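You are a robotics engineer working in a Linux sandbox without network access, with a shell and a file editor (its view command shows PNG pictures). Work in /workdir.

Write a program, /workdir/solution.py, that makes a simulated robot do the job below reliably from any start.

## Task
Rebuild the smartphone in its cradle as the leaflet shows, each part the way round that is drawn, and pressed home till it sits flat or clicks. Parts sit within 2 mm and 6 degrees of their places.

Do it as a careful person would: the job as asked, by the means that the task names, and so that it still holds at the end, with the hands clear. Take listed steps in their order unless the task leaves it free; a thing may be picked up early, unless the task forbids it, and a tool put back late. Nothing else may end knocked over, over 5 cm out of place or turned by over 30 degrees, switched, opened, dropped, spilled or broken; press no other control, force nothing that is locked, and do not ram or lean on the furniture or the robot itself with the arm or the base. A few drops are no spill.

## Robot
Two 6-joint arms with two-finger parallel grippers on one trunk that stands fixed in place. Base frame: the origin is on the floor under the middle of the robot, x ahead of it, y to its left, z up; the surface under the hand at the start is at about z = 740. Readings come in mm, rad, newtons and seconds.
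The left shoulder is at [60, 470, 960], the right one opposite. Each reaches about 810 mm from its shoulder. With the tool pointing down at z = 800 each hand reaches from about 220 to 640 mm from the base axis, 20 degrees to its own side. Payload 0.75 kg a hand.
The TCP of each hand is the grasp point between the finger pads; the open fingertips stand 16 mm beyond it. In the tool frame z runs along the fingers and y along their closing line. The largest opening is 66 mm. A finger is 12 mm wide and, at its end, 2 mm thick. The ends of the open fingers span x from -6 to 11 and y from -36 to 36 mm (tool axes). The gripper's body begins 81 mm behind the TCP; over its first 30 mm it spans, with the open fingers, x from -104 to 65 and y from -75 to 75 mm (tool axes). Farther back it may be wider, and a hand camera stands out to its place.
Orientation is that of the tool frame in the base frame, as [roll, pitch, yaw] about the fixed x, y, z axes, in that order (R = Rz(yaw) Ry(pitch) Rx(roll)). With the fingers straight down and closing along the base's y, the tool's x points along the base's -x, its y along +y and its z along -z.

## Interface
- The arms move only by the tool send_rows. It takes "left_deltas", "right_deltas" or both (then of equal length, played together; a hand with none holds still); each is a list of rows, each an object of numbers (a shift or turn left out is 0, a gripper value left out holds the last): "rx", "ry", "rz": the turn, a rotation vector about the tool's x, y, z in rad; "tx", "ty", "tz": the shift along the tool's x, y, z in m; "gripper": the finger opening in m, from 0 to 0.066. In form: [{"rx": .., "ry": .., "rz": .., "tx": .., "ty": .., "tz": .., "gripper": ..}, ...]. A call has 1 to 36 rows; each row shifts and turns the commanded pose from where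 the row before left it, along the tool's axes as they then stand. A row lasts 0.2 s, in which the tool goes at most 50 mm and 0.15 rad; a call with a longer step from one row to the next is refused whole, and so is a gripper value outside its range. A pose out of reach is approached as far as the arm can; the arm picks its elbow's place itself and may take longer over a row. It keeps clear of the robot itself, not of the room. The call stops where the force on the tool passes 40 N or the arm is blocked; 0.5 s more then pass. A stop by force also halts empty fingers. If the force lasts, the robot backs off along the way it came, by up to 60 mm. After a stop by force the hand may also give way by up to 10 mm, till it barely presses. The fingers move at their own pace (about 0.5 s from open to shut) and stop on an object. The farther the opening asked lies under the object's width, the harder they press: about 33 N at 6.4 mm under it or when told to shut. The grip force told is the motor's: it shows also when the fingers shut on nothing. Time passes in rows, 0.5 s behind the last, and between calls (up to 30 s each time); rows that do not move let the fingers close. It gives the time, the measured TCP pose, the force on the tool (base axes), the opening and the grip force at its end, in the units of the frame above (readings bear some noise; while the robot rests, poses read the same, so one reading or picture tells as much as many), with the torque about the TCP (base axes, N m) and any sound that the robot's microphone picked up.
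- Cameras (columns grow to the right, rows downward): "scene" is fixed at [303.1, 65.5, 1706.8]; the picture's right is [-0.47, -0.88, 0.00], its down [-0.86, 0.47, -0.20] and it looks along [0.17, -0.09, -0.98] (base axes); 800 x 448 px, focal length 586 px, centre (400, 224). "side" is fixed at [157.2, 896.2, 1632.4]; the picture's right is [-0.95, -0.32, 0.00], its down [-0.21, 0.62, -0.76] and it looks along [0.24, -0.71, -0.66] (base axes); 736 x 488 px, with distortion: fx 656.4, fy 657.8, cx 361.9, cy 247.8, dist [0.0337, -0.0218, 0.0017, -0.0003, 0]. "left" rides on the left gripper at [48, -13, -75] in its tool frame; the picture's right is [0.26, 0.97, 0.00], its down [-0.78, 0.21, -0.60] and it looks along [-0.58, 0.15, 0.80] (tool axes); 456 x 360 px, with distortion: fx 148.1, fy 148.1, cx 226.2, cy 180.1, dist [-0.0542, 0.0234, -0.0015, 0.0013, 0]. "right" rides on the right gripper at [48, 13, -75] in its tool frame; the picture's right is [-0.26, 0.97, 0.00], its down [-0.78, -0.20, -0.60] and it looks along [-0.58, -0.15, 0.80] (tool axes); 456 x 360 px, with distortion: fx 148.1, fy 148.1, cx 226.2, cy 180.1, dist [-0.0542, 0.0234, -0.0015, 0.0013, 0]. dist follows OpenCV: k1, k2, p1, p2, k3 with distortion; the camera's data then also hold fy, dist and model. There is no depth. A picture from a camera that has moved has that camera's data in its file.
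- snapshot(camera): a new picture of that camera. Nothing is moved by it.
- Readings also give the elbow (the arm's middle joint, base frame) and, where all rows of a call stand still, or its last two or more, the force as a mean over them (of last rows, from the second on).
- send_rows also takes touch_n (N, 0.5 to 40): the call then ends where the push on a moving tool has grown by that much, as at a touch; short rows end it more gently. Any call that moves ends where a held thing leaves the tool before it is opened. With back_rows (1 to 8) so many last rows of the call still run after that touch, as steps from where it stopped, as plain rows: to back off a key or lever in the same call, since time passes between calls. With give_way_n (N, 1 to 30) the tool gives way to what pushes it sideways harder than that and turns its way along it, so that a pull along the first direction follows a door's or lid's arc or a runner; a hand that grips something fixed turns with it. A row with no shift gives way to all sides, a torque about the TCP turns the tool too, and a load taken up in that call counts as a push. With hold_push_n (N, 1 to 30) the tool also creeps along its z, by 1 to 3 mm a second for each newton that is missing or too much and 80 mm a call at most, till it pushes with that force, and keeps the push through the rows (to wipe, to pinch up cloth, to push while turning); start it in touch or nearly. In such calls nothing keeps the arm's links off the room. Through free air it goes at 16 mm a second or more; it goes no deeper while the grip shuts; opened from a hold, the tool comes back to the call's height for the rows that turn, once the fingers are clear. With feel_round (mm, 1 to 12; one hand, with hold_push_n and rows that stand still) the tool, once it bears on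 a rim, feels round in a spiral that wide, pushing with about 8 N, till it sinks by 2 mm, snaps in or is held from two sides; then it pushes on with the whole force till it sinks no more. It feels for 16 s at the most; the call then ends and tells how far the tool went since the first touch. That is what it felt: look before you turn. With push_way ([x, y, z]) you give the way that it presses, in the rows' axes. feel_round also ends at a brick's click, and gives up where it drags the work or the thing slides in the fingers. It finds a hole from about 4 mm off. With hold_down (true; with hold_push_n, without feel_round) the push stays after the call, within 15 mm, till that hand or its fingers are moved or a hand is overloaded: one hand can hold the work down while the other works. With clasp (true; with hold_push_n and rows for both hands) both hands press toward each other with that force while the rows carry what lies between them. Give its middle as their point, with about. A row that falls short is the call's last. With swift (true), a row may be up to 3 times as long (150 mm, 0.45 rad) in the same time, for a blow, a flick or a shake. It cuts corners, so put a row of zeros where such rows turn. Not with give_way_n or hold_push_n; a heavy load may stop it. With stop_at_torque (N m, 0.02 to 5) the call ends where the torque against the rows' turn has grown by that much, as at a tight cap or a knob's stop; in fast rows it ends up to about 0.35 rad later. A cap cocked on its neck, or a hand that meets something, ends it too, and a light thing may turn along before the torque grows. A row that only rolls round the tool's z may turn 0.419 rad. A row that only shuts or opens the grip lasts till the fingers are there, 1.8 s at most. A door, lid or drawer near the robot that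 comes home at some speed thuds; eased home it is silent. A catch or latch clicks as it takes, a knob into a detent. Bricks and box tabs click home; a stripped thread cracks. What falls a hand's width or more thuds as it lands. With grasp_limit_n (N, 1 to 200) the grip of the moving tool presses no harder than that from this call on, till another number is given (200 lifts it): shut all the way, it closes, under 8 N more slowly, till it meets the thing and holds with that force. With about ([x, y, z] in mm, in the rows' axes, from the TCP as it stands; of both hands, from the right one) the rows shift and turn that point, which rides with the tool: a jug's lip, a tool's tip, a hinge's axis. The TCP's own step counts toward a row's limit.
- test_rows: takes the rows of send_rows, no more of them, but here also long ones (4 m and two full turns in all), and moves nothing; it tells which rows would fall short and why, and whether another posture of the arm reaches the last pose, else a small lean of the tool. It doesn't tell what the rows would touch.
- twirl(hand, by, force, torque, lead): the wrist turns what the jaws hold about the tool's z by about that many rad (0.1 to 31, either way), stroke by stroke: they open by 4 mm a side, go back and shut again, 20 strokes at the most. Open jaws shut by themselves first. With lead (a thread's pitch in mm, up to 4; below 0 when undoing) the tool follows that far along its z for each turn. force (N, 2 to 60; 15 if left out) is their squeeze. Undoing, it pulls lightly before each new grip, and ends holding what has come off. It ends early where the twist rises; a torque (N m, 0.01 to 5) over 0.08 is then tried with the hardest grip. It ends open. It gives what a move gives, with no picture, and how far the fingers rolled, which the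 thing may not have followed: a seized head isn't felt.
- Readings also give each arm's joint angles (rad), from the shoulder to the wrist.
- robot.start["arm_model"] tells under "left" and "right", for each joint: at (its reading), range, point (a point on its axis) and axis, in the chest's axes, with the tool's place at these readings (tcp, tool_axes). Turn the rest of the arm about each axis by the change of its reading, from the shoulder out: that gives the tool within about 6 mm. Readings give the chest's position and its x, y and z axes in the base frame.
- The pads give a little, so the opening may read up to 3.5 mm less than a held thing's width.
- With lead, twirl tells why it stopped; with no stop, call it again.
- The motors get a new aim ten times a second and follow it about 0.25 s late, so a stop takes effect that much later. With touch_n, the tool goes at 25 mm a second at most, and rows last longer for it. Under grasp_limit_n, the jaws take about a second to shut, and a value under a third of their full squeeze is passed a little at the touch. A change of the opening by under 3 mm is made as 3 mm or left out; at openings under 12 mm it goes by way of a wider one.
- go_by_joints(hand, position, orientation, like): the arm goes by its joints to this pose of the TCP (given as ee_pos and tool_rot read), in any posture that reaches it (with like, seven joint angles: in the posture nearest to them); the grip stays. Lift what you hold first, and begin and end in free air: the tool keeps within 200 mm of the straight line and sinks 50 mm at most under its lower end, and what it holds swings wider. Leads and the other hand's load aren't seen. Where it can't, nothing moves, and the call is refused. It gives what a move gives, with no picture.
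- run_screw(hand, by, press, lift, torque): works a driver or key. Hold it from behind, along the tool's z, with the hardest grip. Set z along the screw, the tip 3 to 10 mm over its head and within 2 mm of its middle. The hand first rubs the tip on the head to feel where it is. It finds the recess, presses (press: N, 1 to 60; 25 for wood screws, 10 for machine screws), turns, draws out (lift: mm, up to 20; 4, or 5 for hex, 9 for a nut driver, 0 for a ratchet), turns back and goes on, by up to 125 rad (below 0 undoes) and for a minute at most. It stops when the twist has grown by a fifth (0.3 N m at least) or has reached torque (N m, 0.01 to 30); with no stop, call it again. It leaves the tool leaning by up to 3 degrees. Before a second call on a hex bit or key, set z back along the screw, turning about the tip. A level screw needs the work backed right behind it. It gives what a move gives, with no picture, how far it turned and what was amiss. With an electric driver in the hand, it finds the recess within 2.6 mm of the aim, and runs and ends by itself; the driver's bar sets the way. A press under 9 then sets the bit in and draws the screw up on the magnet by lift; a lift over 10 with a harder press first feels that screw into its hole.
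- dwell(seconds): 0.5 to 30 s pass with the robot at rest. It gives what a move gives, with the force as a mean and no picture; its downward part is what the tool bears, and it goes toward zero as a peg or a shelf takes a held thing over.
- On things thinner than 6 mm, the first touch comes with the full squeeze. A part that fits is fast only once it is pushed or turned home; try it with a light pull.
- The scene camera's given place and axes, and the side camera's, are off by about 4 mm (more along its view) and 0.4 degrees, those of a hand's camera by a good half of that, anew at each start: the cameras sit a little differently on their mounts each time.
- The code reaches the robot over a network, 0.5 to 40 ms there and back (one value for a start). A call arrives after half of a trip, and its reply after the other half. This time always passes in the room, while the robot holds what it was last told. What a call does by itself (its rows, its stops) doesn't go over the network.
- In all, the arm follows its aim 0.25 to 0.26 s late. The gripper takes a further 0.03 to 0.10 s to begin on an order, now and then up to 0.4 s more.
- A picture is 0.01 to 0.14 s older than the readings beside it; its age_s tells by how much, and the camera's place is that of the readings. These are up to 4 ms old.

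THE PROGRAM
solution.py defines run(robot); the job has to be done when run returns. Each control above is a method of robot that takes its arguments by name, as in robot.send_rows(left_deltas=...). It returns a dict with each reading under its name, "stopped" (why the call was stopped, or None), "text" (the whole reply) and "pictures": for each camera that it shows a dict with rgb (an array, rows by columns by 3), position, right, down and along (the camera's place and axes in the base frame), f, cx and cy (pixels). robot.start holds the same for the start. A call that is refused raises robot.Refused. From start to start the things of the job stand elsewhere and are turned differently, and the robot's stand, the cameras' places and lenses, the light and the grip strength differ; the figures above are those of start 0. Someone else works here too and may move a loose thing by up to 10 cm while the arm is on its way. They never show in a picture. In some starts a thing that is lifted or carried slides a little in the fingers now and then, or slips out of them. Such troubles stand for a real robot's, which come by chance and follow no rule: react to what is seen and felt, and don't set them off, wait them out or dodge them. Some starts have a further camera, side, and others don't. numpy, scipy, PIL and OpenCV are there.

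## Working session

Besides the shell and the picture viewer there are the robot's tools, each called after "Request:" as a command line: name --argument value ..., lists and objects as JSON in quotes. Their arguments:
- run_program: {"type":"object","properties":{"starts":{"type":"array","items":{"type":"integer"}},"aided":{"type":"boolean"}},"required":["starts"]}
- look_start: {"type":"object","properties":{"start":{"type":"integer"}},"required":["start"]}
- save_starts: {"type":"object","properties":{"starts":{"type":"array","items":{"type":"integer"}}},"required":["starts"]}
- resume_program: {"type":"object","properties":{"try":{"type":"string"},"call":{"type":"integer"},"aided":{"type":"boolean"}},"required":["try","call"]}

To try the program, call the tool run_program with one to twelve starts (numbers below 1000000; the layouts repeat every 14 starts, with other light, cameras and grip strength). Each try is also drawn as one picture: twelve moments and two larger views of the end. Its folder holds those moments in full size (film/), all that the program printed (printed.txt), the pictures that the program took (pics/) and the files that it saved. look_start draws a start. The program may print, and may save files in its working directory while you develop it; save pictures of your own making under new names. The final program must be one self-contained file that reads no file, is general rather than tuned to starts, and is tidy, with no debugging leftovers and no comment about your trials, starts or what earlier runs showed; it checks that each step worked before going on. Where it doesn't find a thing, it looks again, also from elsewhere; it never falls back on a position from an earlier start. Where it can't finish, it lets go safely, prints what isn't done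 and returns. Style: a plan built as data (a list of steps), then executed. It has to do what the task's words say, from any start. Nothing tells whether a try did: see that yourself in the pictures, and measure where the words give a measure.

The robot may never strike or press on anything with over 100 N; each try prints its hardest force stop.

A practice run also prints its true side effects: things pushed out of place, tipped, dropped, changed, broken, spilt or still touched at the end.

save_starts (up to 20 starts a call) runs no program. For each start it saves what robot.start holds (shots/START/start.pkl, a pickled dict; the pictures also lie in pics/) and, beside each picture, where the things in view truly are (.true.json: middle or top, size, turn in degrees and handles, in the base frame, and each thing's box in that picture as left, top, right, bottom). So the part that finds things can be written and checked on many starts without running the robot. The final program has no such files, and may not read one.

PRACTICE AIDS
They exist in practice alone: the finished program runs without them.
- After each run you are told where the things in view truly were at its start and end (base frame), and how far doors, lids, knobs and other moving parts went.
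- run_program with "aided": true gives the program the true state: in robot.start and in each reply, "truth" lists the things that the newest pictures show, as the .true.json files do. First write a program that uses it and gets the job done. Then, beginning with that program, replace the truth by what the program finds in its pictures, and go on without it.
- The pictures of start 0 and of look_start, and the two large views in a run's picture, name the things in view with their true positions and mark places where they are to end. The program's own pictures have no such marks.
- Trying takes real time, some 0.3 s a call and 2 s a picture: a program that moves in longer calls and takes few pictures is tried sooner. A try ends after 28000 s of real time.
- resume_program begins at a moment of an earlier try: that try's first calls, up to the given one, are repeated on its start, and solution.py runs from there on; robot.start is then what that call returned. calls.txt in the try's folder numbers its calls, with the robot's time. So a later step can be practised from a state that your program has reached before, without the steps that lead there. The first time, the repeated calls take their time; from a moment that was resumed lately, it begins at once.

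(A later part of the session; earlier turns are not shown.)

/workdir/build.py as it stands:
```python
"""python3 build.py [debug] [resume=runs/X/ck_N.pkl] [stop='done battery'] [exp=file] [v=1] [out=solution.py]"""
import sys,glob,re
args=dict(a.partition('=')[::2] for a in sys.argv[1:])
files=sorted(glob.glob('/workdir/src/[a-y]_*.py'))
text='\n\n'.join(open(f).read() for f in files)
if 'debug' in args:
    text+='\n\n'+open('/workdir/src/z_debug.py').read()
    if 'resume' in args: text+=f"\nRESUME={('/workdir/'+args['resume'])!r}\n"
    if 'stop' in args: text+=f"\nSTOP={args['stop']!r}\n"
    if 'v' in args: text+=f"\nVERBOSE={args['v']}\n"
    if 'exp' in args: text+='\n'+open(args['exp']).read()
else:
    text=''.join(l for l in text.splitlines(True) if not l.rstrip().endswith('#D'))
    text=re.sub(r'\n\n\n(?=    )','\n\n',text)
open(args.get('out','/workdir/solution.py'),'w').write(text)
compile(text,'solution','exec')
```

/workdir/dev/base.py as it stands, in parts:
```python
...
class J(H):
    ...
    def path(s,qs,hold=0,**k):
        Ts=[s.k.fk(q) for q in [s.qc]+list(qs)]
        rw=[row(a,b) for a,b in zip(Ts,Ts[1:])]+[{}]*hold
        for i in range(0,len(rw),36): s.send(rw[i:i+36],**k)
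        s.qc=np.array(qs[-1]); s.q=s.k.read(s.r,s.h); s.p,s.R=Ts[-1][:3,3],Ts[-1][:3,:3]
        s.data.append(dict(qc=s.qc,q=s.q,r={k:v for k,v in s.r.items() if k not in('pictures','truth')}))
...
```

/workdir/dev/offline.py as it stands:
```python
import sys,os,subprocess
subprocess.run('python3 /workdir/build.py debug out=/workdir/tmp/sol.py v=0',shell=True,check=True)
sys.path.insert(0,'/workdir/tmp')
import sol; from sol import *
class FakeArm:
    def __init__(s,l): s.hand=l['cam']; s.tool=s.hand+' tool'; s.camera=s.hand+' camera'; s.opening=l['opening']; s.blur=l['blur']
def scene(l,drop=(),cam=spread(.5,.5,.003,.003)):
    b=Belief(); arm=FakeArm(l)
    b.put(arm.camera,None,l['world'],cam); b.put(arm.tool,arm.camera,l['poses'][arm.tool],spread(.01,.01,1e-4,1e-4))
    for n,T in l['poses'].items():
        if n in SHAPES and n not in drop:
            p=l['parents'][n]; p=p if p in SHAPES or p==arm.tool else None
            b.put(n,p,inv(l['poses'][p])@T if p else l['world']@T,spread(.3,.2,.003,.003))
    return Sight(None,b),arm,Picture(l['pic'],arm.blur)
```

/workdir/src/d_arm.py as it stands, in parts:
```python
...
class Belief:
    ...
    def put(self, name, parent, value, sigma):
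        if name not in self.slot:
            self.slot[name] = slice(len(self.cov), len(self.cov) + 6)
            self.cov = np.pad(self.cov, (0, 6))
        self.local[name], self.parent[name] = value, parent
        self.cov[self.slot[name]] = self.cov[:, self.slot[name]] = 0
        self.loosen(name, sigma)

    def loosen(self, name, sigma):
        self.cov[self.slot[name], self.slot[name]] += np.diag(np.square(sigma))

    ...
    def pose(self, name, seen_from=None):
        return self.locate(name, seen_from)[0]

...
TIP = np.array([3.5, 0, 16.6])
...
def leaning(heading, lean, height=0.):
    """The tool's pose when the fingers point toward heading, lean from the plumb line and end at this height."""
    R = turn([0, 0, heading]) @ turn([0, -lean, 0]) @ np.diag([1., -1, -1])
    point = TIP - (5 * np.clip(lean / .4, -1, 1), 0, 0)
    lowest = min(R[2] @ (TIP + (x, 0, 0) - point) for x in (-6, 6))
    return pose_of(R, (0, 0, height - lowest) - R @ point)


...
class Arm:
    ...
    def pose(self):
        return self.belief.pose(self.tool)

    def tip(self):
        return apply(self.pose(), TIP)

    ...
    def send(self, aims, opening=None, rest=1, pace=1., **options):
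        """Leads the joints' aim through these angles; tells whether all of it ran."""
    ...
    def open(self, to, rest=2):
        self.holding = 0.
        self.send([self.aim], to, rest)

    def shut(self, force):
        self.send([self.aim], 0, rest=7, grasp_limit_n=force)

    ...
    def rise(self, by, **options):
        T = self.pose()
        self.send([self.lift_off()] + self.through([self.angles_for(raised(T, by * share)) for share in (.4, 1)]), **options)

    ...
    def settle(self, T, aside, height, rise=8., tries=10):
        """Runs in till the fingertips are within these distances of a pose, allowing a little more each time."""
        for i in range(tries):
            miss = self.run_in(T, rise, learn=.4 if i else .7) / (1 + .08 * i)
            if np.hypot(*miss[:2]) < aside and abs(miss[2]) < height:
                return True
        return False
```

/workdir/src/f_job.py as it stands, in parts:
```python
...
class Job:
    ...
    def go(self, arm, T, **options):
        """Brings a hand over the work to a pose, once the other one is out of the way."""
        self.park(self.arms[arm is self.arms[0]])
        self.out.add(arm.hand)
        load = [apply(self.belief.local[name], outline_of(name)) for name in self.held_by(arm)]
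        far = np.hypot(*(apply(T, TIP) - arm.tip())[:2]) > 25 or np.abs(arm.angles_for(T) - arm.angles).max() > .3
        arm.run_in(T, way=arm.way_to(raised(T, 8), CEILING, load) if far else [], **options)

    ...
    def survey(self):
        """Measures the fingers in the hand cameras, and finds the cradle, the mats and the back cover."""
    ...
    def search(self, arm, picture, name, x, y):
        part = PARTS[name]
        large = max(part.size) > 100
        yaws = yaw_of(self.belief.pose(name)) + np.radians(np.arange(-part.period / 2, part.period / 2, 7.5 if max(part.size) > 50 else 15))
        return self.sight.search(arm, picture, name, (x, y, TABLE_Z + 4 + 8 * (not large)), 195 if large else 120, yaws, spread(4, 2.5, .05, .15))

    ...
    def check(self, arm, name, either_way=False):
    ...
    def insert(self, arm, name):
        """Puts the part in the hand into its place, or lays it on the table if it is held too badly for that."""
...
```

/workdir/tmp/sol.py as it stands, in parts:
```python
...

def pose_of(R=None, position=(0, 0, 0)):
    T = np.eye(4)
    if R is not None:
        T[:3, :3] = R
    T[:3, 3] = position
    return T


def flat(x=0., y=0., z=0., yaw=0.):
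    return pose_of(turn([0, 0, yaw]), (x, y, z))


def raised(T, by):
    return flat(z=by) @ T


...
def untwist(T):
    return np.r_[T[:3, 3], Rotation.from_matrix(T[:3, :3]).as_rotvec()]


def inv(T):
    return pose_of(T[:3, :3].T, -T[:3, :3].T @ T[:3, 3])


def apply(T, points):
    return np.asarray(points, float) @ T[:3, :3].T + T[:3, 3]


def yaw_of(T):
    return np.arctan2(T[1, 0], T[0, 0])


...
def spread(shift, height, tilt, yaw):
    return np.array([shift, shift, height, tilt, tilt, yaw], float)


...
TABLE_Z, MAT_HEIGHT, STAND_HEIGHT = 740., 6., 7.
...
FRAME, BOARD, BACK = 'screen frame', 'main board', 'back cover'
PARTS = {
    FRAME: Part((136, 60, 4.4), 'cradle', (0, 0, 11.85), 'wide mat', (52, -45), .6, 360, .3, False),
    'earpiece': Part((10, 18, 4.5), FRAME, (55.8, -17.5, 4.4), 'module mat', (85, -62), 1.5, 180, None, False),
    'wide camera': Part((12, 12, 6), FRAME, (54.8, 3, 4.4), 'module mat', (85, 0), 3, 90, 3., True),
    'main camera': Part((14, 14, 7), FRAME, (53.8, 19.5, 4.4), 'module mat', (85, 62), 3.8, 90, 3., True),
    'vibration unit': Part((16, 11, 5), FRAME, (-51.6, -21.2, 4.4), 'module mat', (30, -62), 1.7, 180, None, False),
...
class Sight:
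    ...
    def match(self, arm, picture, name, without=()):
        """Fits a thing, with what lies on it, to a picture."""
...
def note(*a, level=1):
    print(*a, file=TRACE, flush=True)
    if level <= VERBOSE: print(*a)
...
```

```bash
cd /workdir; cat > tmp/s.sh <<'EOF'
python3 tmp/sum.py $(ls runs | grep "^$1_") | grep -v '^[a-z ]*: \([lr][-0-9/]*> \)\?[lr][-0-9/t]* \(D[-0-9.]*\|H[0-9/.]*\) ([0-9.,-]*)\( P[0-9]*+ ([0-9.,-]*)\)\? @[0-9]*$'
EOF
sh tmp/s.sh 056
```

```text
== 056_start29
vibration: r0/28t0 D-4.1 D-3.8 D-6.9 SHIFT l0/28t0 D0.5 (0.5,0.0) @325
loudspeak: r90/36t0 D-0.9 (1.7,1.7)[y-1 t6] N (0.5,-0.0) @376
back cove: l0/28t0 l0/28t0 l0/28t0 H6/0.0 (0.4,0.6) P22+ (0.6,0.5) @810
 FINISHED END calls 811 pictures 190 cpu 88
== 056_start38
battery: l0/28t0 BACKMOVED l0/28t0 D-0.3 (0.3,0.6) @534
speaker c: r0/36t4 H0/0.0 (0.4,0.9)s2 P17+ (0.4,-0.3) @581
back cove: l180/20> l180/20> l0/28t0 H6/0.0 (0.3,0.3) P22+ (0.5,-0.1) @714
 FINISHED END calls 715 pictures 174 cpu 85
== 056_start45
wide came: r0/28> l0/36t0 found l0/36t0 H3/0.2 (0.5,1.8) P7+ (0.5,0.6) @169
vibration: r0/28t0 D-4.9 D-2.1 D0.4 (0.5,0.3) @299
loudspeak: r90/28t0 SHIFT l0/28t0 D-6.3 D0.7 (0.4,0.6) @381
main boar: l0/28t0 D-5.5 D-2.7 D-9.4 SHIFT l0/28t0 D0.3 (0.4,0.0) @528
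chip shie: r0/28> MISS-22 r90/28> END calls 646 pictures 149 cpu 77
== 056_start47
charging : r0/28t0 H1/2.5 (0.3,1.6) P17- (0.8,1.6) P12+ (0.2,0.4) @344
main boar: l0/28> <stopped  (): the held thing left t> MISS-22 l0/36> l0/36> <stopped  (): the held thing left t> MISS-31 l180/28> MISS-53 l0/20> found r0/28t0 D-4.7 D-5.2 D-4.0 SHIFT r0/28t0 D-3.1 D-1.5 D-0.2 (0.5,0.2) @511
 FINISHED END calls 861 pictures 191 cpu 99
== 056_start48
main boar: l0/28t0 D-1.0 D-0.3 (0.3,0.1) @402
chip shie: r0/28> MISS-10 r90/28> r90/28> l0/28t0 H0/0.6 (0.6,1.4) P12+ (0.3,0.1) @549
speaker c: r0/36t4 SHIFT l0/28t0 H2/0.0 (1.9,0.7) P12+ (1.0,-0.4) @689
 FINISHED END calls 833 pictures 188 cpu 87
== 056_start49
speaker c: r0/36t4 H9/0.0 (0.2,0.6)s2 P17+ (2.7,-0.4) @669
 FINISHED END calls 805 pictures 188 cpu 85
== 056_start50
screen fr: l0/28> <stopped  (): the held thing left t> DROP@22 found r0/36t0 H0/0.0 (0.4,0.3) @54
charging : r0/28t0 H0/2.7 (0.4,1.6) P17- (0.5,1.8) P17+ (0.2,0.5) @294
battery: l0/28> r0/28t0 <stopped  (): the held thing left t> DROP@469 found N (2.7,2.0)[y-1 t2] N (2.7,2.1)[y-2 t2] r0/28t0 D-0.4 (0.4,0.6) @527
speaker c: r0/28t0 SHIFT r0/28t0 MISS10 r0/36t0 MISS10 r-1/23t0 MISS11 l0/36t6 H1/0.0 (0.9,1.1)s2 P12+ (1.1,-0.5) @655
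 FINISHED END calls 782 pictures 194 cpu 93
== 056_start51
  ? ear (8.0,2.8) l-2/30t0 D-0.7 ear (0.5,0.1) @671
 FINISHED END calls 711 pictures 186 cpu 86
```

```bash
cd /workdir; awk '/done card reader/{f=1} f' runs/056_start45/trace.txt | grep -v "rough\|   run\|candidate" | cut -c1-200 | head -90
```

```text
CK 594 done card reader t=952 truth [571.0, 31.0, 766.0] yaw -88.0 tilt 0 [764.0, 767.0]
  picture 128 t=955.1
   see l cradle          like 0.94 sup 0.82 shift [ 0.15 -0.08 -0.06] [-2. -1.  1.] chi 0.7 blur 1.08
   see l screen frame    like 0.94 sup 0.81 shift [0.   0.03 0.1 ] [-1. -0.  1.] chi 0.9 blur 1.09
   see l main board      like 0.94 sup 0.82 shift [-0.1  -0.4  -0.46] [ -6.  45. -13.] chi 0.9 blur 1.10
  picture 129 t=957.8
   see l cradle          like 0.95 sup 0.85 shift [-0.07 -0.06  0.14] [-3. -0. -0.] chi 0.9 blur 1.08
   see l screen frame    like 0.95 sup 0.83 shift [0.   0.04 0.05] [-0.  0. -0.] chi 0.6 blur 1.10
   see l main board      like 0.96 sup 0.85 shift [-0.06  0.09  0.24] [-3. -8. -0.] chi 1.2 blur 1.11
  picture 130 t=960.8
   see l cradle          like 0.95 sup 0.86 shift [ 0.52  0.53 -0.42] [ 3.  1. -1.] chi 2.1 blur 1.11
   see l screen frame    like 0.96 sup 0.87 shift [ 0.05 -0.07 -0.04] [-0. -0.  0.] chi 0.8 blur 1.13
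   see l main board      like 0.97 sup 0.89 shift [-0.14 -0.12  0.27] [-4.  1. -1.] chi 1.9 blur 1.14
  INSPECT main board 3 [ -0.22  -0.38  -0.06 -12.24  37.14 -13.98] misfit [0.6  0.72]
CK 600 done main board t=961 truth [571.0, 45.0, 764.0] yaw -90.0 tilt 0 [762.0, 766.0]
LEG chip shield right cost 6.0 heading 0 lean 28 to [400.   0.   0.]
  picture 131 t=967.4
   see r module mat      like 0.81 sup 0.57 shift [-0.32  0.45 -0.7 ] [-5. -4. -2.] chi 2.7 blur 1.00
   see r chip shield     like 0.89 sup 0.80 shift [ 0.57 -0.11  0.02] [ 0.  0. -1.] chi 1.1 blur 0.89
   OFFSET chip shield [ -61.02 -224.05  -11.19   -0.74    3.3  -109.88]
  picture 132 t=969.5
   see r module mat      like 0.82 sup 0.59 shift [-0.08 -0.08 -0.1 ] [-3.  1.  2.] chi 1.6 blur 0.92
   see r chip shield     like 0.88 sup 0.75 shift [ 0.09 -0.25 -0.01] [0. 0. 0.] chi 1.5 blur 0.86
   OFFSET chip shield [ -60.95 -224.24  -11.2    -0.87    3.29 -109.89]
   at [ 0.35 -0.81 -0.32] opening 36
   shut [-0.93 -1.91 -0.96] width 1.8 of 24
LEG chip shield right cost 6.0 heading 90 lean 28 to [400.   0.   0.]
  picture 133 t=992.1
   see r module mat      like 0.82 sup 0.68 shift [ 0.51  1.3  -0.03] [-3. -3. -5.] chi 3.3 blur 0.83
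   see r chip shield     like 0.13 sup 0.08 shift [ 3.43 -0.33  0.07] [  0.   3. -77.] chi 1.3 blur 0.81
   see r chip shield     like 0.10 sup 0.07 shift [ 3.89 -0.51  0.12] [   3.   15. -115.] chi 1.1 blur 0.81
   OFFSET chip shield [ -60.96 -224.12  -11.26   -1.03    3.23 -110.53]
  picture 134 t=1002.8
   see r module mat      like 0.90 sup 0.69 shift [ 0.51  2.02 -0.58] [ 2. -4. -3.] chi 4.0 blur 0.81
  picture 135 t=1005.9
   see r module mat      like 0.87 sup 0.70 shift [0.22 0.2  0.58] [-2.  2. -1.] chi 2.1 blur 0.81
  picture 136 t=1009.5
   see r module mat      like 0.90 sup 0.69 shift [-0.09  0.5  -0.45] [5. 0. 1.] chi 2.1 blur 0.80
  picture 137 t=1013.2
   see r module mat      like 0.88 sup 0.57 shift [-0.02  0.85 -0.9 ] [-2. -2. -1.] chi 3.2 blur 0.81
  picture 138 t=1016.8
   see r module mat      like 0.93 sup 0.75 shift [ 0.21  0.71 -0.45] [-1. 10.  0.] chi 3.6 blur 0.81
  picture 139 t=1020.8
   see r module mat      like 0.88 sup 0.66 shift [0.58 0.63 0.26] [ 6.  1. -3.] chi 1.8 blur 0.82
  picture 140 t=1024.5
   see r module mat      like 0.88 sup 0.63 shift [ 0.63  1.03 -0.29] [ 1. -3.  0.] chi 2.3 blur 0.83
  picture 141 t=1028.6
   see r module mat      like 0.93 sup 0.75 shift [ 0.09  0.51 -1.11] [ 9.  7. -1.] chi 3.0 blur 0.81
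  picture 142 t=1032.0
   see r module mat      like 0.93 sup 0.79 shift [ 0.46  0.73 -0.19] [-4. 10. -0.] chi 4.0 blur 0.81
  picture 143 t=1036.0
   see r module mat      like 0.92 sup 0.69 shift [0.41 0.47 0.66] [ 8. -2. -0.] chi 1.8 blur 0.81
  picture 144 t=1040.6
   see r cradle          like 0.96 sup 0.87 shift [ 0.33 -0.2   0.25] [-10.   3.  -1.] chi 2.9 blur 0.86
   see r screen frame    like 0.97 sup 0.86 shift [-0.03  0.1   0.13] [ 1.  0. -1.] chi 1.6 blur 0.85
   see r main board      like 0.97 sup 0.87 shift [0.05 0.17 0.05] [-0.  1.  2.] chi 1.2 blur 0.84
  picture 145 t=1043.7
   see r cradle          like 0.96 sup 0.85 shift [0.67 0.44 0.1 ] [-2.  1.  1.] chi 2.7 blur 0.81
   see r screen frame    like 0.97 sup 0.85 shift [0.05 0.09 0.07] [-1. -0. -0.] chi 1.3 blur 0.82
   see r main board      like 0.97 sup 0.87 shift [-0.02  0.1   0.01] [0. 1. 1.] chi 1.0 blur 0.82
  picture 146 t=1048.4
   see r module mat      like 0.88 sup 0.66 shift [0.58 0.54 0.69] [10.  1. -2.] chi 2.3 blur 0.81
  picture 147 t=1052.0
   see r module mat      like 0.91 sup 0.71 shift [-0.13  0.9  -0.41] [6. 4. 2.] chi 2.4 blur 0.84
  picture 148 t=1056.6
   see r cradle          like 0.96 sup 0.81 shift [-0.31 -0.46  0.01] [-12.   3.  -0.] chi 3.1 blur 0.87
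Traceback (most recent call last):
  File "solution.py", line 1652, in run
    try: experiment(job)
         ~~~~~~~~~~^^^^^
  File "solution.py", line 1641, in experiment
    action(job, *names)
    ~~~~~~^^^^^^^^^^^^^
  File "solution.py", line 1523, in fit
    elif self.carry(name, leg):
         ~~~~~~~~~~^^^^^^^^^^^
  File "solution.py", line 1419, in carry
    if not self.pick(leg.arm, name, leg.grip):
           ~~~~~~~~~^^^^^^^^^^^^^^^^^^^^^^^^^
  File "solution.py", line 1268, in pick
    self.find(name)
    ~~~~~~~~~^^^^^^
  File "solution.py", line 1101, in find
    raise Unfinished(f'the {name} was not found')
<run_path>.Unfinished: the chip shield was not found

END calls 646 pictures 149 cpu 77
```

```bash
cd /workdir; cat tmp/raw.py; awk '/picture 131/{f=1} /picture 134/{f=0} f' runs/056_start45/trace.txt | cut -c1-220; grep -n "MISS\|shut" runs/056_start48/trace.txt | tail -8; awk '/done card reader/{f=1} /held chip/{f=0} f' runs/056_start48/trace.txt | grep -v "see \|picture" | cut -c1-200 | tail -32
```

```text
import sys,pickle; sys.path.insert(0,'/workdir/dev')
import cv2,numpy as np,dbg
# raw.py RUN scale i j k ...  (pictures turned so that +x is up when the hand heads ahead)
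L=pickle.load(open(f'/workdir/runs/{sys.argv[1]}/log.pkl','rb')); k=float(sys.argv[2])
ims=[dbg.label(cv2.resize(np.ascontiguousarray(L[int(i)]['pic']['rgb'][:240,80:380,::-1]),None,fx=k,fy=k,interpolation=cv2.INTER_CUBIC),f"{i} {L[int(i)]['cam'][0]} {L[int(i)]['tag']}") for i in sys.argv[3:]]
cv2.imwrite('/workdir/tmp/v.png',dbg.sheet(ims,1850))
  picture 131 t=967.4
   see r module mat      like 0.81 sup 0.57 shift [-0.32  0.45 -0.7 ] [-5. -4. -2.] chi 2.7 blur 1.00
   see r chip shield     like 0.89 sup 0.80 shift [ 0.57 -0.11  0.02] [ 0.  0. -1.] chi 1.1 blur 0.89
   OFFSET chip shield [ -61.02 -224.05  -11.19   -0.74    3.3  -109.88]
   run t=969.5 miss [-0.75  0.5  -0.47] [-6.39  0.87 -0.44] F [-4.5 -5.2  2.1] sag [-0.  2.  3.  5.  0.  3.] q [ 0.73  0.7   1.59 -0.64  0.6  -1.82]
  picture 132 t=969.5
   see r module mat      like 0.82 sup 0.59 shift [-0.08 -0.08 -0.1 ] [-3.  1.  2.] chi 1.6 blur 0.92
   see r chip shield     like 0.88 sup 0.75 shift [ 0.09 -0.25 -0.01] [0. 0. 0.] chi 1.5 blur 0.86
   OFFSET chip shield [ -60.95 -224.24  -11.2    -0.87    3.29 -109.89]
   run t=972.5 miss [ 0.7  -0.22  0.62] [-1.28 -5.37  5.22] F [-5.1 -4.8  2.5] sag [ 0.  2.  3.  5. -4.  7.] q [ 0.74  0.71  1.58 -0.64  0.61 -1.82]
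   run t=974.2 miss [-0.82 -1.12  0.58] [ 1.66  5.57 -8.16] F [-5.1 -6.   3. ] sag [-0.  1.  3.  7.  0.  1.] q [ 0.74  0.73  1.58 -0.67  0.59 -1.8 ]
   run t=976.0 miss [ 0.35 -0.81 -0.32] [ 3.77 -3.49  6.52] F [-4.8 -5.1  2.2] sag [-0.  1.  3.  9. -1.  3.] q [ 0.74  0.73  1.57 -0.65  0.61 -1.8 ]
   at [ 0.35 -0.81 -0.32] opening 36
   shut [-0.93 -1.91 -0.96] width 1.8 of 24
LEG chip shield right cost 6.0 heading 90 lean 28 to [400.   0.   0.]
   run t=992.1 miss [ 3.   -2.13  0.5 ] [-13.69  -3.62  -0.35] F [-6.9 -2.8  2.2] sag [  2.  -1.   4.  -3. -10.   0.] q [0.43 0.69 1.54 0.68 0.72 1.63]
  picture 133 t=992.1
   see r module mat      like 0.82 sup 0.68 shift [ 0.51  1.3  -0.03] [-3. -3. -5.] chi 3.3 blur 0.83
   see r chip shield     like 0.13 sup 0.08 shift [ 3.43 -0.33  0.07] [  0.   3. -77.] chi 1.3 blur 0.81
   see r chip shield     like 0.10 sup 0.07 shift [ 3.89 -0.51  0.12] [   3.   15. -115.] chi 1.1 blur 0.81
   OFFSET chip shield [ -60.96 -224.12  -11.26   -1.03    3.23 -110.53]
   run t=1002.8 miss [-3.78  3.54 -1.04] [ 7.57 10.11  7.  ] F [-3.9 -4.3  2.3] sag [-0.  1.  2.  3.  3.  2.] q [ 0.77  0.55  1.75 -0.85  0.54 -1.72]
955:   shut [ 0.53  1.19 -0.89] width 22.6 of 24
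1068:   shut [-0.55  0.89  0.51] width 55.0 of 56
1093:   shut [0.05 1.74 0.05] width 52.3 of 53
1179:   shut [ 0.7  -1.21 -0.01] width 54.2 of 55
1222:   shut [-0.12 -1.07 -0.71] width 54.2 of 55
1320:   shut [0.19 0.4  0.36] width 54.2 of 55
1345:   shut [ 0.85 -0.59  0.06] width 54.2 of 55
1470:   shut [ 0.45  0.17 -0.11] width 58.9 of 60
   run t=768.6 miss [ 0.16 -2.12 -2.72] [ 0.95 -1.42 -1.82] F [-4.7  8.7  2.2] sag [-0. -0.  3. -5. -8. -3.] q [-0.96  0.87  1.17  0.7   0.82  1.76]
   run t=771.2 miss [ 0.19  1.31 -1.02] [ 3.95 -3.16 -3.89] F [-4.5  6.7  1.7] sag [-0.  1.  2. -3. -8. -6.] q [-0.82  0.74  1.42  0.76  0.64  1.77]
  INSPECT main board 3 [ 0.22 -0.33  0.15  3.29 14.88 -3.68] misfit [0.38 0.42]
CK 469 done main board t=771 truth [572.0, 45.0, 764.0] yaw -90.0 tilt 0 [762.0, 766.0]
LEG chip shield right cost 6.0 heading 0 lean 28 to [400.   0.   0.]
   run t=777.6 miss [ 0.66 -1.45 -0.31] [-14.14  -7.42   1.6 ] F [-6.4 -6.3  2. ] sag [-2.  3.  3.  5. -2.  6.] q [ 0.78  0.67  1.57 -0.57  0.72 -1.72]
   OFFSET chip shield [ -87.11 -207.23  -12.07    0.89    1.3  -165.25]
   run t=779.7 miss [-1.04 -1.57 -0.48] [-0.27 -1.41  1.09] F [-5.4 -6.8  2.6] sag [-2.  2.  2.  4. -3.  6.] q [ 0.78  0.72  1.56 -0.61  0.7  -1.69]
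   run t=781.4 miss [ 0.86 -0.68 -0.92] [ 1.38  3.02 -2.77] F [-5.5 -7.   2.4] sag [-2.  2.  2.  4. -2.  5.] q [ 0.79  0.71  1.57 -0.62  0.7  -1.68]
   OFFSET chip shield [ -87.16 -207.38  -12.07    0.87    1.31 -165.85]
   run t=784.5 miss [ 0.63 -1.3  -0.58] [ 1.89  2.02 -0.73] F [-5.1 -6.6  2.8] sag [-2.  1.  2.  6. -0.  4.] q [ 0.79  0.72  1.56 -0.62  0.7  -1.68]
   run t=786.2 miss [-0.15  1.29 -1.39] [-0.63 -2.49  4.45] F [-6.  -6.6  2.9] sag [-2.  2.  1.  6. -1.  5.] q [ 0.78  0.72  1.56 -0.61  0.7  -1.69]
   run t=787.9 miss [0.18 0.68 0.6 ] [-0.51 -1.69  0.26] F [-4.6 -5.8  2.6] sag [-2.  2.  2.  7. -2.  5.] q [ 0.78  0.72  1.56 -0.62  0.7  -1.68]
   run t=789.7 miss [ 1.88  1.01 -1.33] [-0.81 -2.27  1.78] F [-5.6 -6.2  2.3] sag [-0.  3.  1.  7. -2.  6.] q [ 0.78  0.72  1.57 -0.62  0.69 -1.67]
   run t=791.4 miss [-0.44 -0.57  0.53] [-2.51  2.06  2.3 ] F [-3.7 -6.4  2.9] sag [-0.  2.  1.  6. -1.  6.] q [ 0.78  0.73  1.56 -0.63  0.69 -1.67]
   at [-0.44 -0.57  0.53] opening 36
   shut [-0.65 -0.69  0.65] width 14.0 of 24
LEG chip shield right cost 6.0 heading 90 lean 28 to [400.   0.   0.]
   run t=807.0 miss [ 2.4  -3.69  1.45] [-7.04 -5.37 -7.34] F [-6.  -3.4  2.6] sag [  1.  -1.   1.  -3. -10.  -1.] q [0.48 0.67 1.59 0.71 0.69 1.75]
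   OFFSET chip shield [ -83.72 -192.31  -12.14  -23.88    4.2  -195.09]
LEG chip shield right cost 6.0 heading 90 lean 28 to [400.   0.   0.]
   run t=809.4 miss [ 0.26  0.04 -0.02] [ 1.15 -2.28  1.82] F [-8.  -3.9  1.4] sag [  1.  -1.   1.  -2. -10.  -1.] q [0.51 0.69 1.52 0.61 0.7  1.9 ]
   OFFSET chip shield [ -83.75 -191.71  -12.67  -42.32    3.19 -206.58]
   run t=811.5 miss [ 0.14 -0.02  0.63] [ 3.58 -2.36 -1.97] F [-8.6 -4.4  2.5] sag [  1.  -1.   1.  -1. -10.  -2.] q [0.52 0.73 1.51 0.59 0.68 1.93]
   OFFSET chip shield [ -83.78 -191.56  -12.96  -53.08    2.67 -208.1 ]
   run t=814.6 miss [-0.18  0.74 -0.25] [-1.39 -1.31  5.1 ] F [-6.8 -3.1  2.1] sag [  1.  -1.   1.  -3. -11.   1.] q [0.52 0.73 1.51 0.58 0.67 1.94]
   run t=816.3 miss [-0.56 -0.58  1.88] [ 0.29 -3.93  1.03] F [-5.8 -2.9  2.9] sag [  1.  -1.   2.  -4. -14.   1.] q [0.53 0.75 1.5  0.59 0.67 1.93]
   run t=818.1 miss [-0.17  1.46  0.48] [0.62 6.09 0.43] F [-8.8 -4.3  1.6] sag [  0.  -1.   2.  -4. -11.   1.] q [0.53 0.74 1.52 0.59 0.65 1.93]
   run t=819.8 miss [-1.34  0.71  0.15] [ 3.43 -2.81  3.04] F [-7.8 -4.1  2.5] sag [ -0.  -1.   2.  -3. -12.   1.] q [0.52 0.75 1.5  0.58 0.67 1.94]
   run t=821.5 miss [ 0.42 -0.03 -0.15] [ 0.68 -2.18 -2.07] F [-6.9 -4.1  2.3] sag [  0.  -1.   2.  -3. -12.   0.] q [0.53 0.75 1.51 0.59 0.67 1.93]
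   at [ 0.42 -0.03 -0.15] opening 30
   shut [-0.63  0.09 -0.05] width 16.8 of 18
```

```bash
cd /workdir; cat > tmp/sh1.py <<'EOF'
import re,glob,sys,collections,numpy as np
rows=[]
for f in sorted(glob.glob('runs/0[4-9]*/trace.txt')):
    if f[5:8]<sys.argv[1]: continue
    leg=None; seen=collections.Counter(); last=None
    for l in open(f):
        m=re.match(r'LEG (.*) (left|right) cost (\S+) heading (\S+) lean (\S+) (to|tilt)',l)
        if m: leg=m.groups(); at=None
        if l.startswith('   OFFSET'):
            off=[float(v) for v in re.search(r'\[(.*)\]',l)[1].split()]
        m=re.match(r'   at \[(.*)\] opening (\S+)',l)
        if m: at=[float(v) for v in m[1].split()]; op=float(m[2])
        m=re.match(r'   shut \[(.*)\] width (\S+) of (\S+)',l)
        if m and leg and at:
            sh=[float(v) for v in m[1].split()]; w,a=float(m[2]),float(m[3])
            last=dict(run=f[5:16],name=leg[0],hand=leg[1][0],head=leg[3],lean=leg[4],at=at,sh=sh,w=w,a=a,ok=-2.2<w-a<1,op=op,n=seen[leg[0]],lost=False); rows.append(last); seen[leg[0]]+=1
        if 'left the tool' in l and last: last['lost']=True
by=collections.defaultdict(list)
for r in rows: by[r['name']].append(r)
for n,rs in by.items():
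    print(n,len(rs),'miss',sum(not r['ok'] for r in rs),'lost',sum(r['lost'] for r in rs),'dw',np.round(np.percentile([r['w']-r['a'] for r in rs if r['ok']],[5,50,95]),1))
for r in rows:
    if not r['ok']: print(r['run'],r['name'],r['n'],r['hand'],r['head'],r['lean'],r['at'],r['sh'],r['w'],r['a'],r['op'],r['lost'])
EOF
python3 tmp/sh1.py 040; python3 tmp/raw.py 056_start45 3 132 133
```

```text
screen frame 41 miss 0 lost 5 dw [-1.5 -1.2 -1.1]
earpiece 56 miss 0 lost 0 dw [-1.3 -1.2 -1.2]
wide camera 54 miss 0 lost 0 dw [-1.4 -1.2 -1.1]
main camera 56 miss 0 lost 0 dw [-1.4 -1.3 -1.1]
vibration unit 37 miss 0 lost 0 dw [-1.5 -1.4 -1.1]
loudspeaker 34 miss 0 lost 0 dw [-1.3 -1.2 -1.1]
charging socket 33 miss 0 lost 1 dw [-1.4 -1.3 -1.2]
main board 50 miss 4 lost 2 dw [-0.6 -0.5 -0.4]
card reader 55 miss 0 lost 0 dw [-1.4 -1.2 -1. ]
chip shield 56 miss 3 lost 0 dw [-1.6 -1.2 -1.1]
battery 40 miss 0 lost 1 dw [-1.3 -0.9 -0.7]
speaker cover 36 miss 0 lost 0 dw [-1.  -0.9 -0.8]
board cover 48 miss 1 lost 1 dw [-1.  -0.9 -0.7]
back cover 41 miss 0 lost 0 dw [-1.5 -1.3 -1.1]
043_start20 board cover 1 r 0 28 [0.06, 0.52, -0.03] [1.01, -0.83, 0.15] 0.0 55.0 66.0 False
049_start45 chip shield 3 l -90 36 [0.77, -0.39, -0.35] [0.24, 0.35, -1.89] 0.0 18.0 30.0 False
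049_start45 main board 1 l -90 28 [0.03, -0.49, -0.52] [-1.41, -0.96, -1.32] 19.6 24.0 36.0 False
056_start45 chip shield 0 r 0 28 [0.35, -0.81, -0.32] [-0.93, -1.91, -0.96] 1.8 24.0 36.0 False
056_start47 main board 0 l 0 28 [0.31, -0.72, 0.13] [-1.23, -0.12, -0.71] 30.8 53.0 65.0 True
056_start47 main board 1 l 0 36 [0.56, -0.81, -0.47] [-0.81, 1.16, -0.84] 21.7 53.0 65.0 False
056_start47 main board 2 l 180 28 [0.4, -0.61, -0.39] [-1.68, 0.08, 0.06] 0.0 53.0 65.0 False
056_start48 chip shield 0 r 0 28 [-0.44, -0.57, 0.53] [-0.65, -0.69, 0.65] 14.0 24.0 36.0 False
```

View /workdir/tmp/v.png

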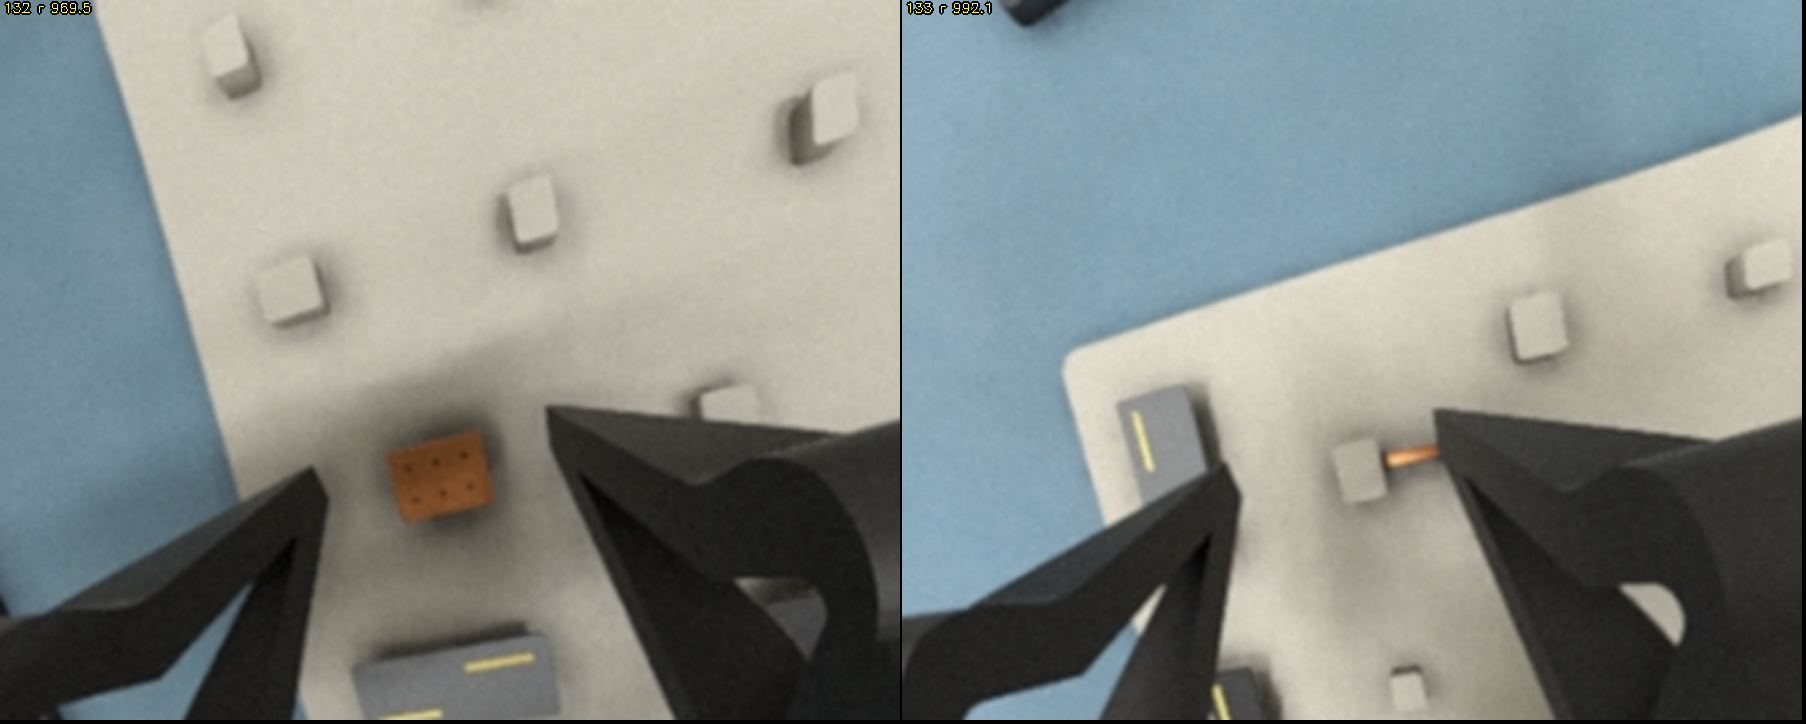

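```bash
cd /workdir; cat > tmp/bite.py <<'EOF'
import sys; sys.path.insert(0,'/workdir/dev')
from offline import *
import glob,collections
by=collections.defaultdict(list)
for f in sorted(sum((glob.glob(f'runs/{p}_*/log.pkl') for p in sys.argv[1:]),[])):
    L=pickle.load(open(f,'rb')); src={}; cnt=collections.Counter()
    for i,l in enumerate(L):
        for n,p in l['parents'].items():
            if n not in PARTS: continue
            if p and p.endswith('tool'):
                cnt[n]+=1
                if cnt[n]==1 and i+1<len(L):
                    before=inv(l['poses'][n])@l['poses'][p]
                    m=L[i+1]
                    if m['parents'][n]==p:
                        G=inv(m['poses'][n])@m['poses'][p]
                        low=lambda G:min(apply(G,[TIP+(x,0,0) for x in (-5,5)])[:,2])
                        by[n,'stand' if src.get(n) and 'mat' in src[n] else 'phone' if src.get(n) else 'table'].append((low(before),low(G)))
            else: cnt[n]=0; src[n]=p
for k in sorted(by):
    a=np.array(by[k]); print(k,len(a),'bite',PARTS[k[0]].bite,'believed %.2f+-%.2f'%(a[:,0].mean(),a[:,0].std()),'measured %.2f+-%.2f'%(a[:,1].mean(),a[:,1].std()),'range',np.array([a[:,1].min(),a[:,1].max()]))
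EOF
python3 tmp/bite.py 048 049 056 043
```

```text
('back cover', 'phone') 2 bite 4.0 believed 4.48+-0.21 measured 4.69+-0.07 range [4.62 4.76]
('back cover', 'table') 27 bite 4.0 believed 4.46+-0.42 measured 4.69+-1.14 range [3.16 8.58]
('battery', 'phone') 1 bite 1.2 believed 2.02+-0.00 measured 1.81+-0.00 range [1.81 1.81]
('battery', 'stand') 19 bite 1.2 believed 1.62+-0.47 measured 0.77+-0.55 range [0.07 1.8 ]
('battery', 'table') 9 bite 1.2 believed 1.77+-0.40 measured 1.64+-0.36 range [1.02 2.23]
('board cover', 'phone') 2 bite -1.3 believed -0.48+-0.56 measured -0.12+-0.47 range [-0.58  0.35]
('board cover', 'stand') 16 bite -1.3 believed -0.78+-0.51 measured -0.79+-0.59 range [-2.63 -0.09]
('board cover', 'table') 15 bite -1.3 believed 0.40+-0.51 measured 1.02+-0.37 range [0.23 1.51]
('card reader', 'phone') 3 bite 0.3 believed 1.11+-0.49 measured 1.35+-0.42 range [0.86 1.89]
('card reader', 'stand') 10 bite 0.3 believed 0.82+-0.41 measured 0.79+-0.44 range [-0.19  1.44]
('card reader', 'table') 22 bite 0.3 believed 1.20+-0.40 measured 1.33+-0.42 range [0.61 2.19]
('charging socket', 'stand') 29 bite 2.3 believed 2.77+-0.44 measured 2.88+-0.41 range [2.08 3.86]
('charging socket', 'table') 2 bite 2.3 believed 3.18+-0.25 measured 3.50+-0.06 range [3.45 3.56]
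('chip shield', 'phone') 6 bite 0.3 believed 0.77+-0.47 measured 1.05+-0.83 range [-0.04  2.59]
('chip shield', 'stand') 14 bite 0.3 believed 0.92+-0.32 measured 0.71+-0.57 range [-0.14  1.52]
('chip shield', 'table') 18 bite 0.3 believed 1.03+-0.41 measured 0.93+-0.41 range [0.27 1.72]
('earpiece', 'phone') 1 bite 1.5 believed 1.82+-0.00 measured 2.17+-0.00 range [2.17 2.17]
('earpiece', 'stand') 11 bite 1.5 believed 2.16+-0.45 measured 2.06+-0.42 range [1.46 2.69]
('earpiece', 'table') 23 bite 1.5 believed 2.25+-0.39 measured 2.45+-0.38 range [1.78 3.15]
('loudspeaker', 'stand') 29 bite 1.7 believed 2.31+-0.37 measured 1.99+-0.38 range [1.28 2.95]
('loudspeaker', 'table') 3 bite 1.7 believed 2.17+-0.37 measured 2.72+-0.57 range [2.2  3.51]
('main board', 'phone') 3 bite 0.4 believed 1.01+-0.40 measured 1.12+-0.48 range [0.44 1.48]
('main board', 'stand') 25 bite 0.4 believed 0.86+-0.55 measured 0.31+-0.58 range [-0.96  1.52]
('main board', 'table') 11 bite 0.4 believed 0.27+-0.59 measured 0.73+-0.56 range [-0.16  1.75]
('main camera', 'stand') 8 bite 3.8 believed 4.38+-0.32 measured 4.39+-0.42 range [3.73 5.2 ]
('main camera', 'table') 25 bite 3.8 believed 4.58+-0.42 measured 4.76+-0.39 range [4.1 5.4]
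('screen frame', 'stand') 25 bite 0.6 believed 1.24+-0.36 measured 1.01+-0.37 range [0.36 1.71]
('screen frame', 'table') 8 bite 0.6 believed 1.42+-0.33 measured 1.28+-0.23 range [0.92 1.6 ]
('speaker cover', 'stand') 26 bite -1.3 believed -0.71+-0.46 measured -1.21+-0.52 range [-2.51 -0.13]
('speaker cover', 'table') 7 bite -1.3 believed 0.80+-0.39 measured 0.92+-0.53 range [0.21 1.53]
('vibration unit', 'phone') 4 bite 1.7 believed 1.94+-0.24 measured 2.06+-0.30 range [1.57 2.4 ]
('vibration unit', 'stand') 31 bite 1.7 believed 2.28+-0.46 measured 2.33+-0.49 range [1.31 3.39]
('vibration unit', 'table') 2 bite 1.7 believed 1.70+-0.04 measured 2.00+-0.27 range [1.73 2.27]
('wide camera', 'stand') 11 bite 3 believed 3.56+-0.50 measured 3.41+-0.45 range [2.62 4.19]
('wide camera', 'table') 22 bite 3 believed 3.75+-0.43 measured 3.94+-0.43 range [3.27 4.81]
```

```bash
cd /workdir; awk '/LEG main board/{f=1} /held main board/{f=0} f' runs/056_start47/trace.txt | grep -v "   run\|rough\|candidate\|cradle\| mat " | cut -c1-170 | head -60; python3 - <<'EOF'
import pickle
L=pickle.load(open('/workdir/runs/056_start47/log.pkl','rb'))
print([(k,v) for k,v in L[20]['read'].items() if 'gr' in k])
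EOF
```

```text
LEG main board left cost 6.0 heading 0 lean 28 to [400.   0.   0.]
  picture 78 t=564.0
   ends main board 1.68 1.08
   see l main board      like 0.90 sup 0.78 shift [-0.03 -0.37  0.18] [-0.  0.  0.] chi 1.0 blur 0.55
   OFFSET main board [-160.91  182.31  -10.15   -0.78   -1.18  178.35]
  picture 79 t=567.9
   see l main board      like 0.90 sup 0.75 shift [-0.11 -0.12  0.11] [0. 0. 1.] chi 1.2 blur 0.55
   OFFSET main board [-160.93  182.24  -10.09   -0.38   -1.09  179.47]
   at [ 0.31 -0.72  0.13] opening 65
NEWS 575.9 ['stopped in row 1 (left hand): the held thing left the tool; the commanded pose is now the measured one']
   shut [-1.23 -0.12 -0.71] width 30.8 of 53
LEG main board left cost 8.0 heading 0 lean 36 to [400.   0.   0.]
  picture 80 t=580.6
   ends main board 1.73 1.04
   see l main board      like 0.93 sup 0.80 shift [  0.45 -10.32   0.51] [  7.  -8. -18.] chi 3.5 blur 0.55
   OFFSET main board [-158.71  172.24   -9.55    7.48   -7.87  160.85]
LEG main board left cost 8.0 heading 0 lean 36 to [400.   0.   0.]
  picture 81 t=583.1
   ends main board 1.71 1.10
   see l main board      like 0.92 sup 0.79 shift [ 0.   -0.03  0.08] [ 8. -2.  0.] chi 0.6 blur 0.55
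   OFFSET main board [-158.74  172.19   -9.5    16.63   -8.59  161.  ]
  picture 82 t=585.2
   see l main board      like 0.87 sup 0.73 shift [ 0.01 -0.14 -0.24] [-3. -2. -1.] chi 1.2 blur 0.55
   OFFSET main board [-158.72  172.14   -9.71   13.86  -11.01  159.83]
   at [ 0.56 -0.81 -0.47] opening 65
NEWS 603.8 ['stopped in row 1 (left hand): the held thing left the tool; the commanded pose is now the measured one']
   shut [-0.81  1.16 -0.84] width 21.7 of 53
LEG main board left cost 9.4 heading 180 lean 28 to [380.    20.     0.52]
  picture 83 t=614.2
   ends main board 1.65 0.95
   see l main board      like 0.88 sup 0.78 shift [ 0.69 -1.42  0.78] [-31. -25.   0.] chi 1.2 blur 0.55
   OFFSET main board [-157.94  170.82   -9.02  -14.59  -38.99  159.82]
  picture 84 t=619.9
   see l main board      like 0.87 sup 0.76 shift [-0.   -0.01 -0.02] [ 0. -8.  0.] chi 0.3 blur 0.55
   OFFSET main board [-157.91  170.82   -8.89  -14.23  -46.41  160.44]
   at [ 0.4  -0.61 -0.39] opening 65
   shut [-1.68  0.08  0.06] width 0.0 of 53
LEG main board left cost 11.5 heading 0 lean 20 to [400.   0.   0.]
  picture 85 t=645.8
   ends main board 0.70 0.66
   see l main board      like 0.44 sup 0.27 shift [ 0.42 -4.44 -0.16] [ -2. -13.  -7.] chi 1.5 blur 0.55
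   see l main board      like 0.45 sup 0.26 shift [ 0.44 -4.94 -0.56] [ -0. -53. -11.] chi 1.3 blur 0.55
   OFFSET main board [-157.91  170.81   -8.88  -14.28  -46.3   160.45]
  picture 86 t=648.8
   see l main board      like 0.87 sup 0.75 shift [-0.31  1.26  1.44] [170. -24. -39.] chi 3.5 blur 0.55
   see l main board      like 0.90 sup 0.80 shift [-0.2   0.52  1.3 ] [42. 12.  5.] chi 1.4 blur 0.55
FOUND main board [418.35  97.11 748.95  12.21   0.25   7.76]
LEG main board right cost 0.0 heading 0 lean 28 tilt [0. 0.]
  picture 87 t=657.8
   ends main board 1.59 0.89
   see r main board      like 0.84 sup 0.75 shift [-0.44  1.51  1.7 ] [18. 25. -2.] chi 3.7 blur 0.94
   OFFSET main board [-155.1   147.74  -12.2   229.47   27.27  130.76]
  picture 88 t=661.8
   see r main board      like 0.85 sup 0.71 shift [-0.11  0.2  -0.24] [-8.  2. -3.] chi 1.9 blur 0.97
   OFFSET main board [-155.19  147.83  -12.33  221.48   28.92  129.55]
   at [ 0.61 -0.62 -0.29] opening 65
   shut [3.09 1.02 2.47] width 52.4 of 53
LEG main board right cost 0.5 heading 0 lean 28 tilt [0. 0.]
  picture 97 t=745.1
   ends main board 1.82 1.04
[('left_grip_width', 66.1), ('left_grasp_force', 0.0), ('right_grip_width', 65.7), ('right_grasp_force', 0.0)]
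```

```bash
cd /workdir; cat > tmp/x_grip.py <<'EOF'
def experiment(job):
    job.survey()
    belief = job.belief
    method = 'limit' if int(os.getcwd().rpartition('start')[2]) % 2 else 'position'
    for name, arm, zs in ((BOARD, job.arms[0], (.4, -.6, -1.6, -2.6, .4, 1., 1.4, 1.8)), ('chip shield', job.arms[1], (.3, -.7, -1.7, -2.7, .3, 1.2, 1.7, 2.2, 2.6))):
        home = belief.local[name]
        for z in zs:
            across = PARTS[name].size[1]
            grip = leaning(0, np.radians(28), z)
            job.go(arm, raised(belief.pose(name) @ grip, 20), opening=66)
            belief.loosen(name, spread(1, 0, 0, .03))
            if not job.check(arm, name) or np.linalg.norm(belief.local[name][:2, 3] - home[:2, 3]) > 8: note('GONE', name, level=0); break
            arm.settle(raised(belief.pose(name) @ grip, 8), 1.5, 1.5, tries=3)
            job.check(arm, name)
            arm.open(min(across + 18, 66), rest=0)
            T = belief.pose(name) @ grip
            arm.settle(raised(T, 6), 1., 1.5, tries=4)
            arm.settle(T, .9, .35, rise=6, tries=12)
            at = apply(T, TIP) - arm.tip()
            if method == 'limit': arm.shut(16 if name == BOARD else 30)
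            else: arm.send([arm.aim], across - 4.5, rest=5)
            sh = apply(T, TIP) - arm.tip(); w, f = arm.opening, arm.reply[arm.hand + '_grasp_force']
            cov, before = belief.cov.copy(), belief.local[name]
            belief.loosen(name, spread(1, .7, .05, .03))
            seen = job.check(arm, name)
            G = belief.pose(arm.tool, name)
            note('GRIP', method, name, 'z', z, 'at %.2f shut %.2f' % (z - at[2], z - sh[2]), 'dw %.1f F %.0f' % (w - across, f), seen, 'low %.2f' % min(apply(G, [TIP + (x, 0, 0) for x in (-6, 6)])[:, 2]), 'moved', untwist(inv(before) @ belief.local[name]) * (1, 1, 1, 57, 57, 57), level=0)
            arm.open(min(across + 12, 66)); arm.rise(20, pace=.5)
            x, y = belief.local[name][:2, 3]
            belief.put(name, PARTS[name].mat, flat(x, y, STAND_HEIGHT, yaw_of(belief.local[name])), spread(1, .15, .004, .02))
EOF
python3 build.py debug exp=tmp/x_grip.py v=0; python3 - <<'EOF'
import re,glob,numpy as np,collections
by=collections.defaultdict(list)
for f in glob.glob('/workdir/runs/0[45]*/trace.txt'):
    for l in open(f):
        m=re.match(r'LEG (.*) (left|right)',l)
        if m: n=m[1]
        m=re.match(r'   at \[(.*)\]',l)
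        if m: at=np.array(m[1].split(),float)
        m=re.match(r'   shut \[(.*)\] width (\S+) of (\S+)',l)
        if m and -2.2<float(m[2])-float(m[3])<1: by[n].append(at-np.array(m[1].split(),float))
for n,a in by.items(): print(n,np.mean(a,0).round(2),np.std(a,0).round(2))
EOF
```

```text
screen frame [ 0.44 -0.55  0.13] [0.45 0.83 0.22]
earpiece [0.36 0.04 0.17] [0.45 0.7  0.36]
wide camera [ 0.3  -0.01  0.1 ] [0.5  0.64 0.38]
main camera [ 0.18 -0.19  0.15] [0.42 0.74 0.34]
vibration unit [0.44 0.34 0.12] [0.41 0.56 0.37]
loudspeaker [0.53 0.26 0.12] [0.46 0.53 0.32]
charging socket [0.38 0.19 0.04] [0.47 0.48 0.32]
main board [ 0.11 -0.7  -0.11] [0.72 0.8  0.6 ]
card reader [ 0.38 -0.03  0.06] [0.5  0.84 0.35]
chip shield [ 0.33 -0.09  0.03] [0.45 0.61 0.31]
battery [ 0.47 -0.53  0.07] [0.48 0.83 0.22]
speaker cover [0.29 0.71 0.03] [0.7  0.78 0.4 ]
board cover [ 0.17  0.43 -0.06] [0.77 0.95 0.57]
back cover [ 0.39 -0.16  0.06] [0.52 0.76 0.29]
```

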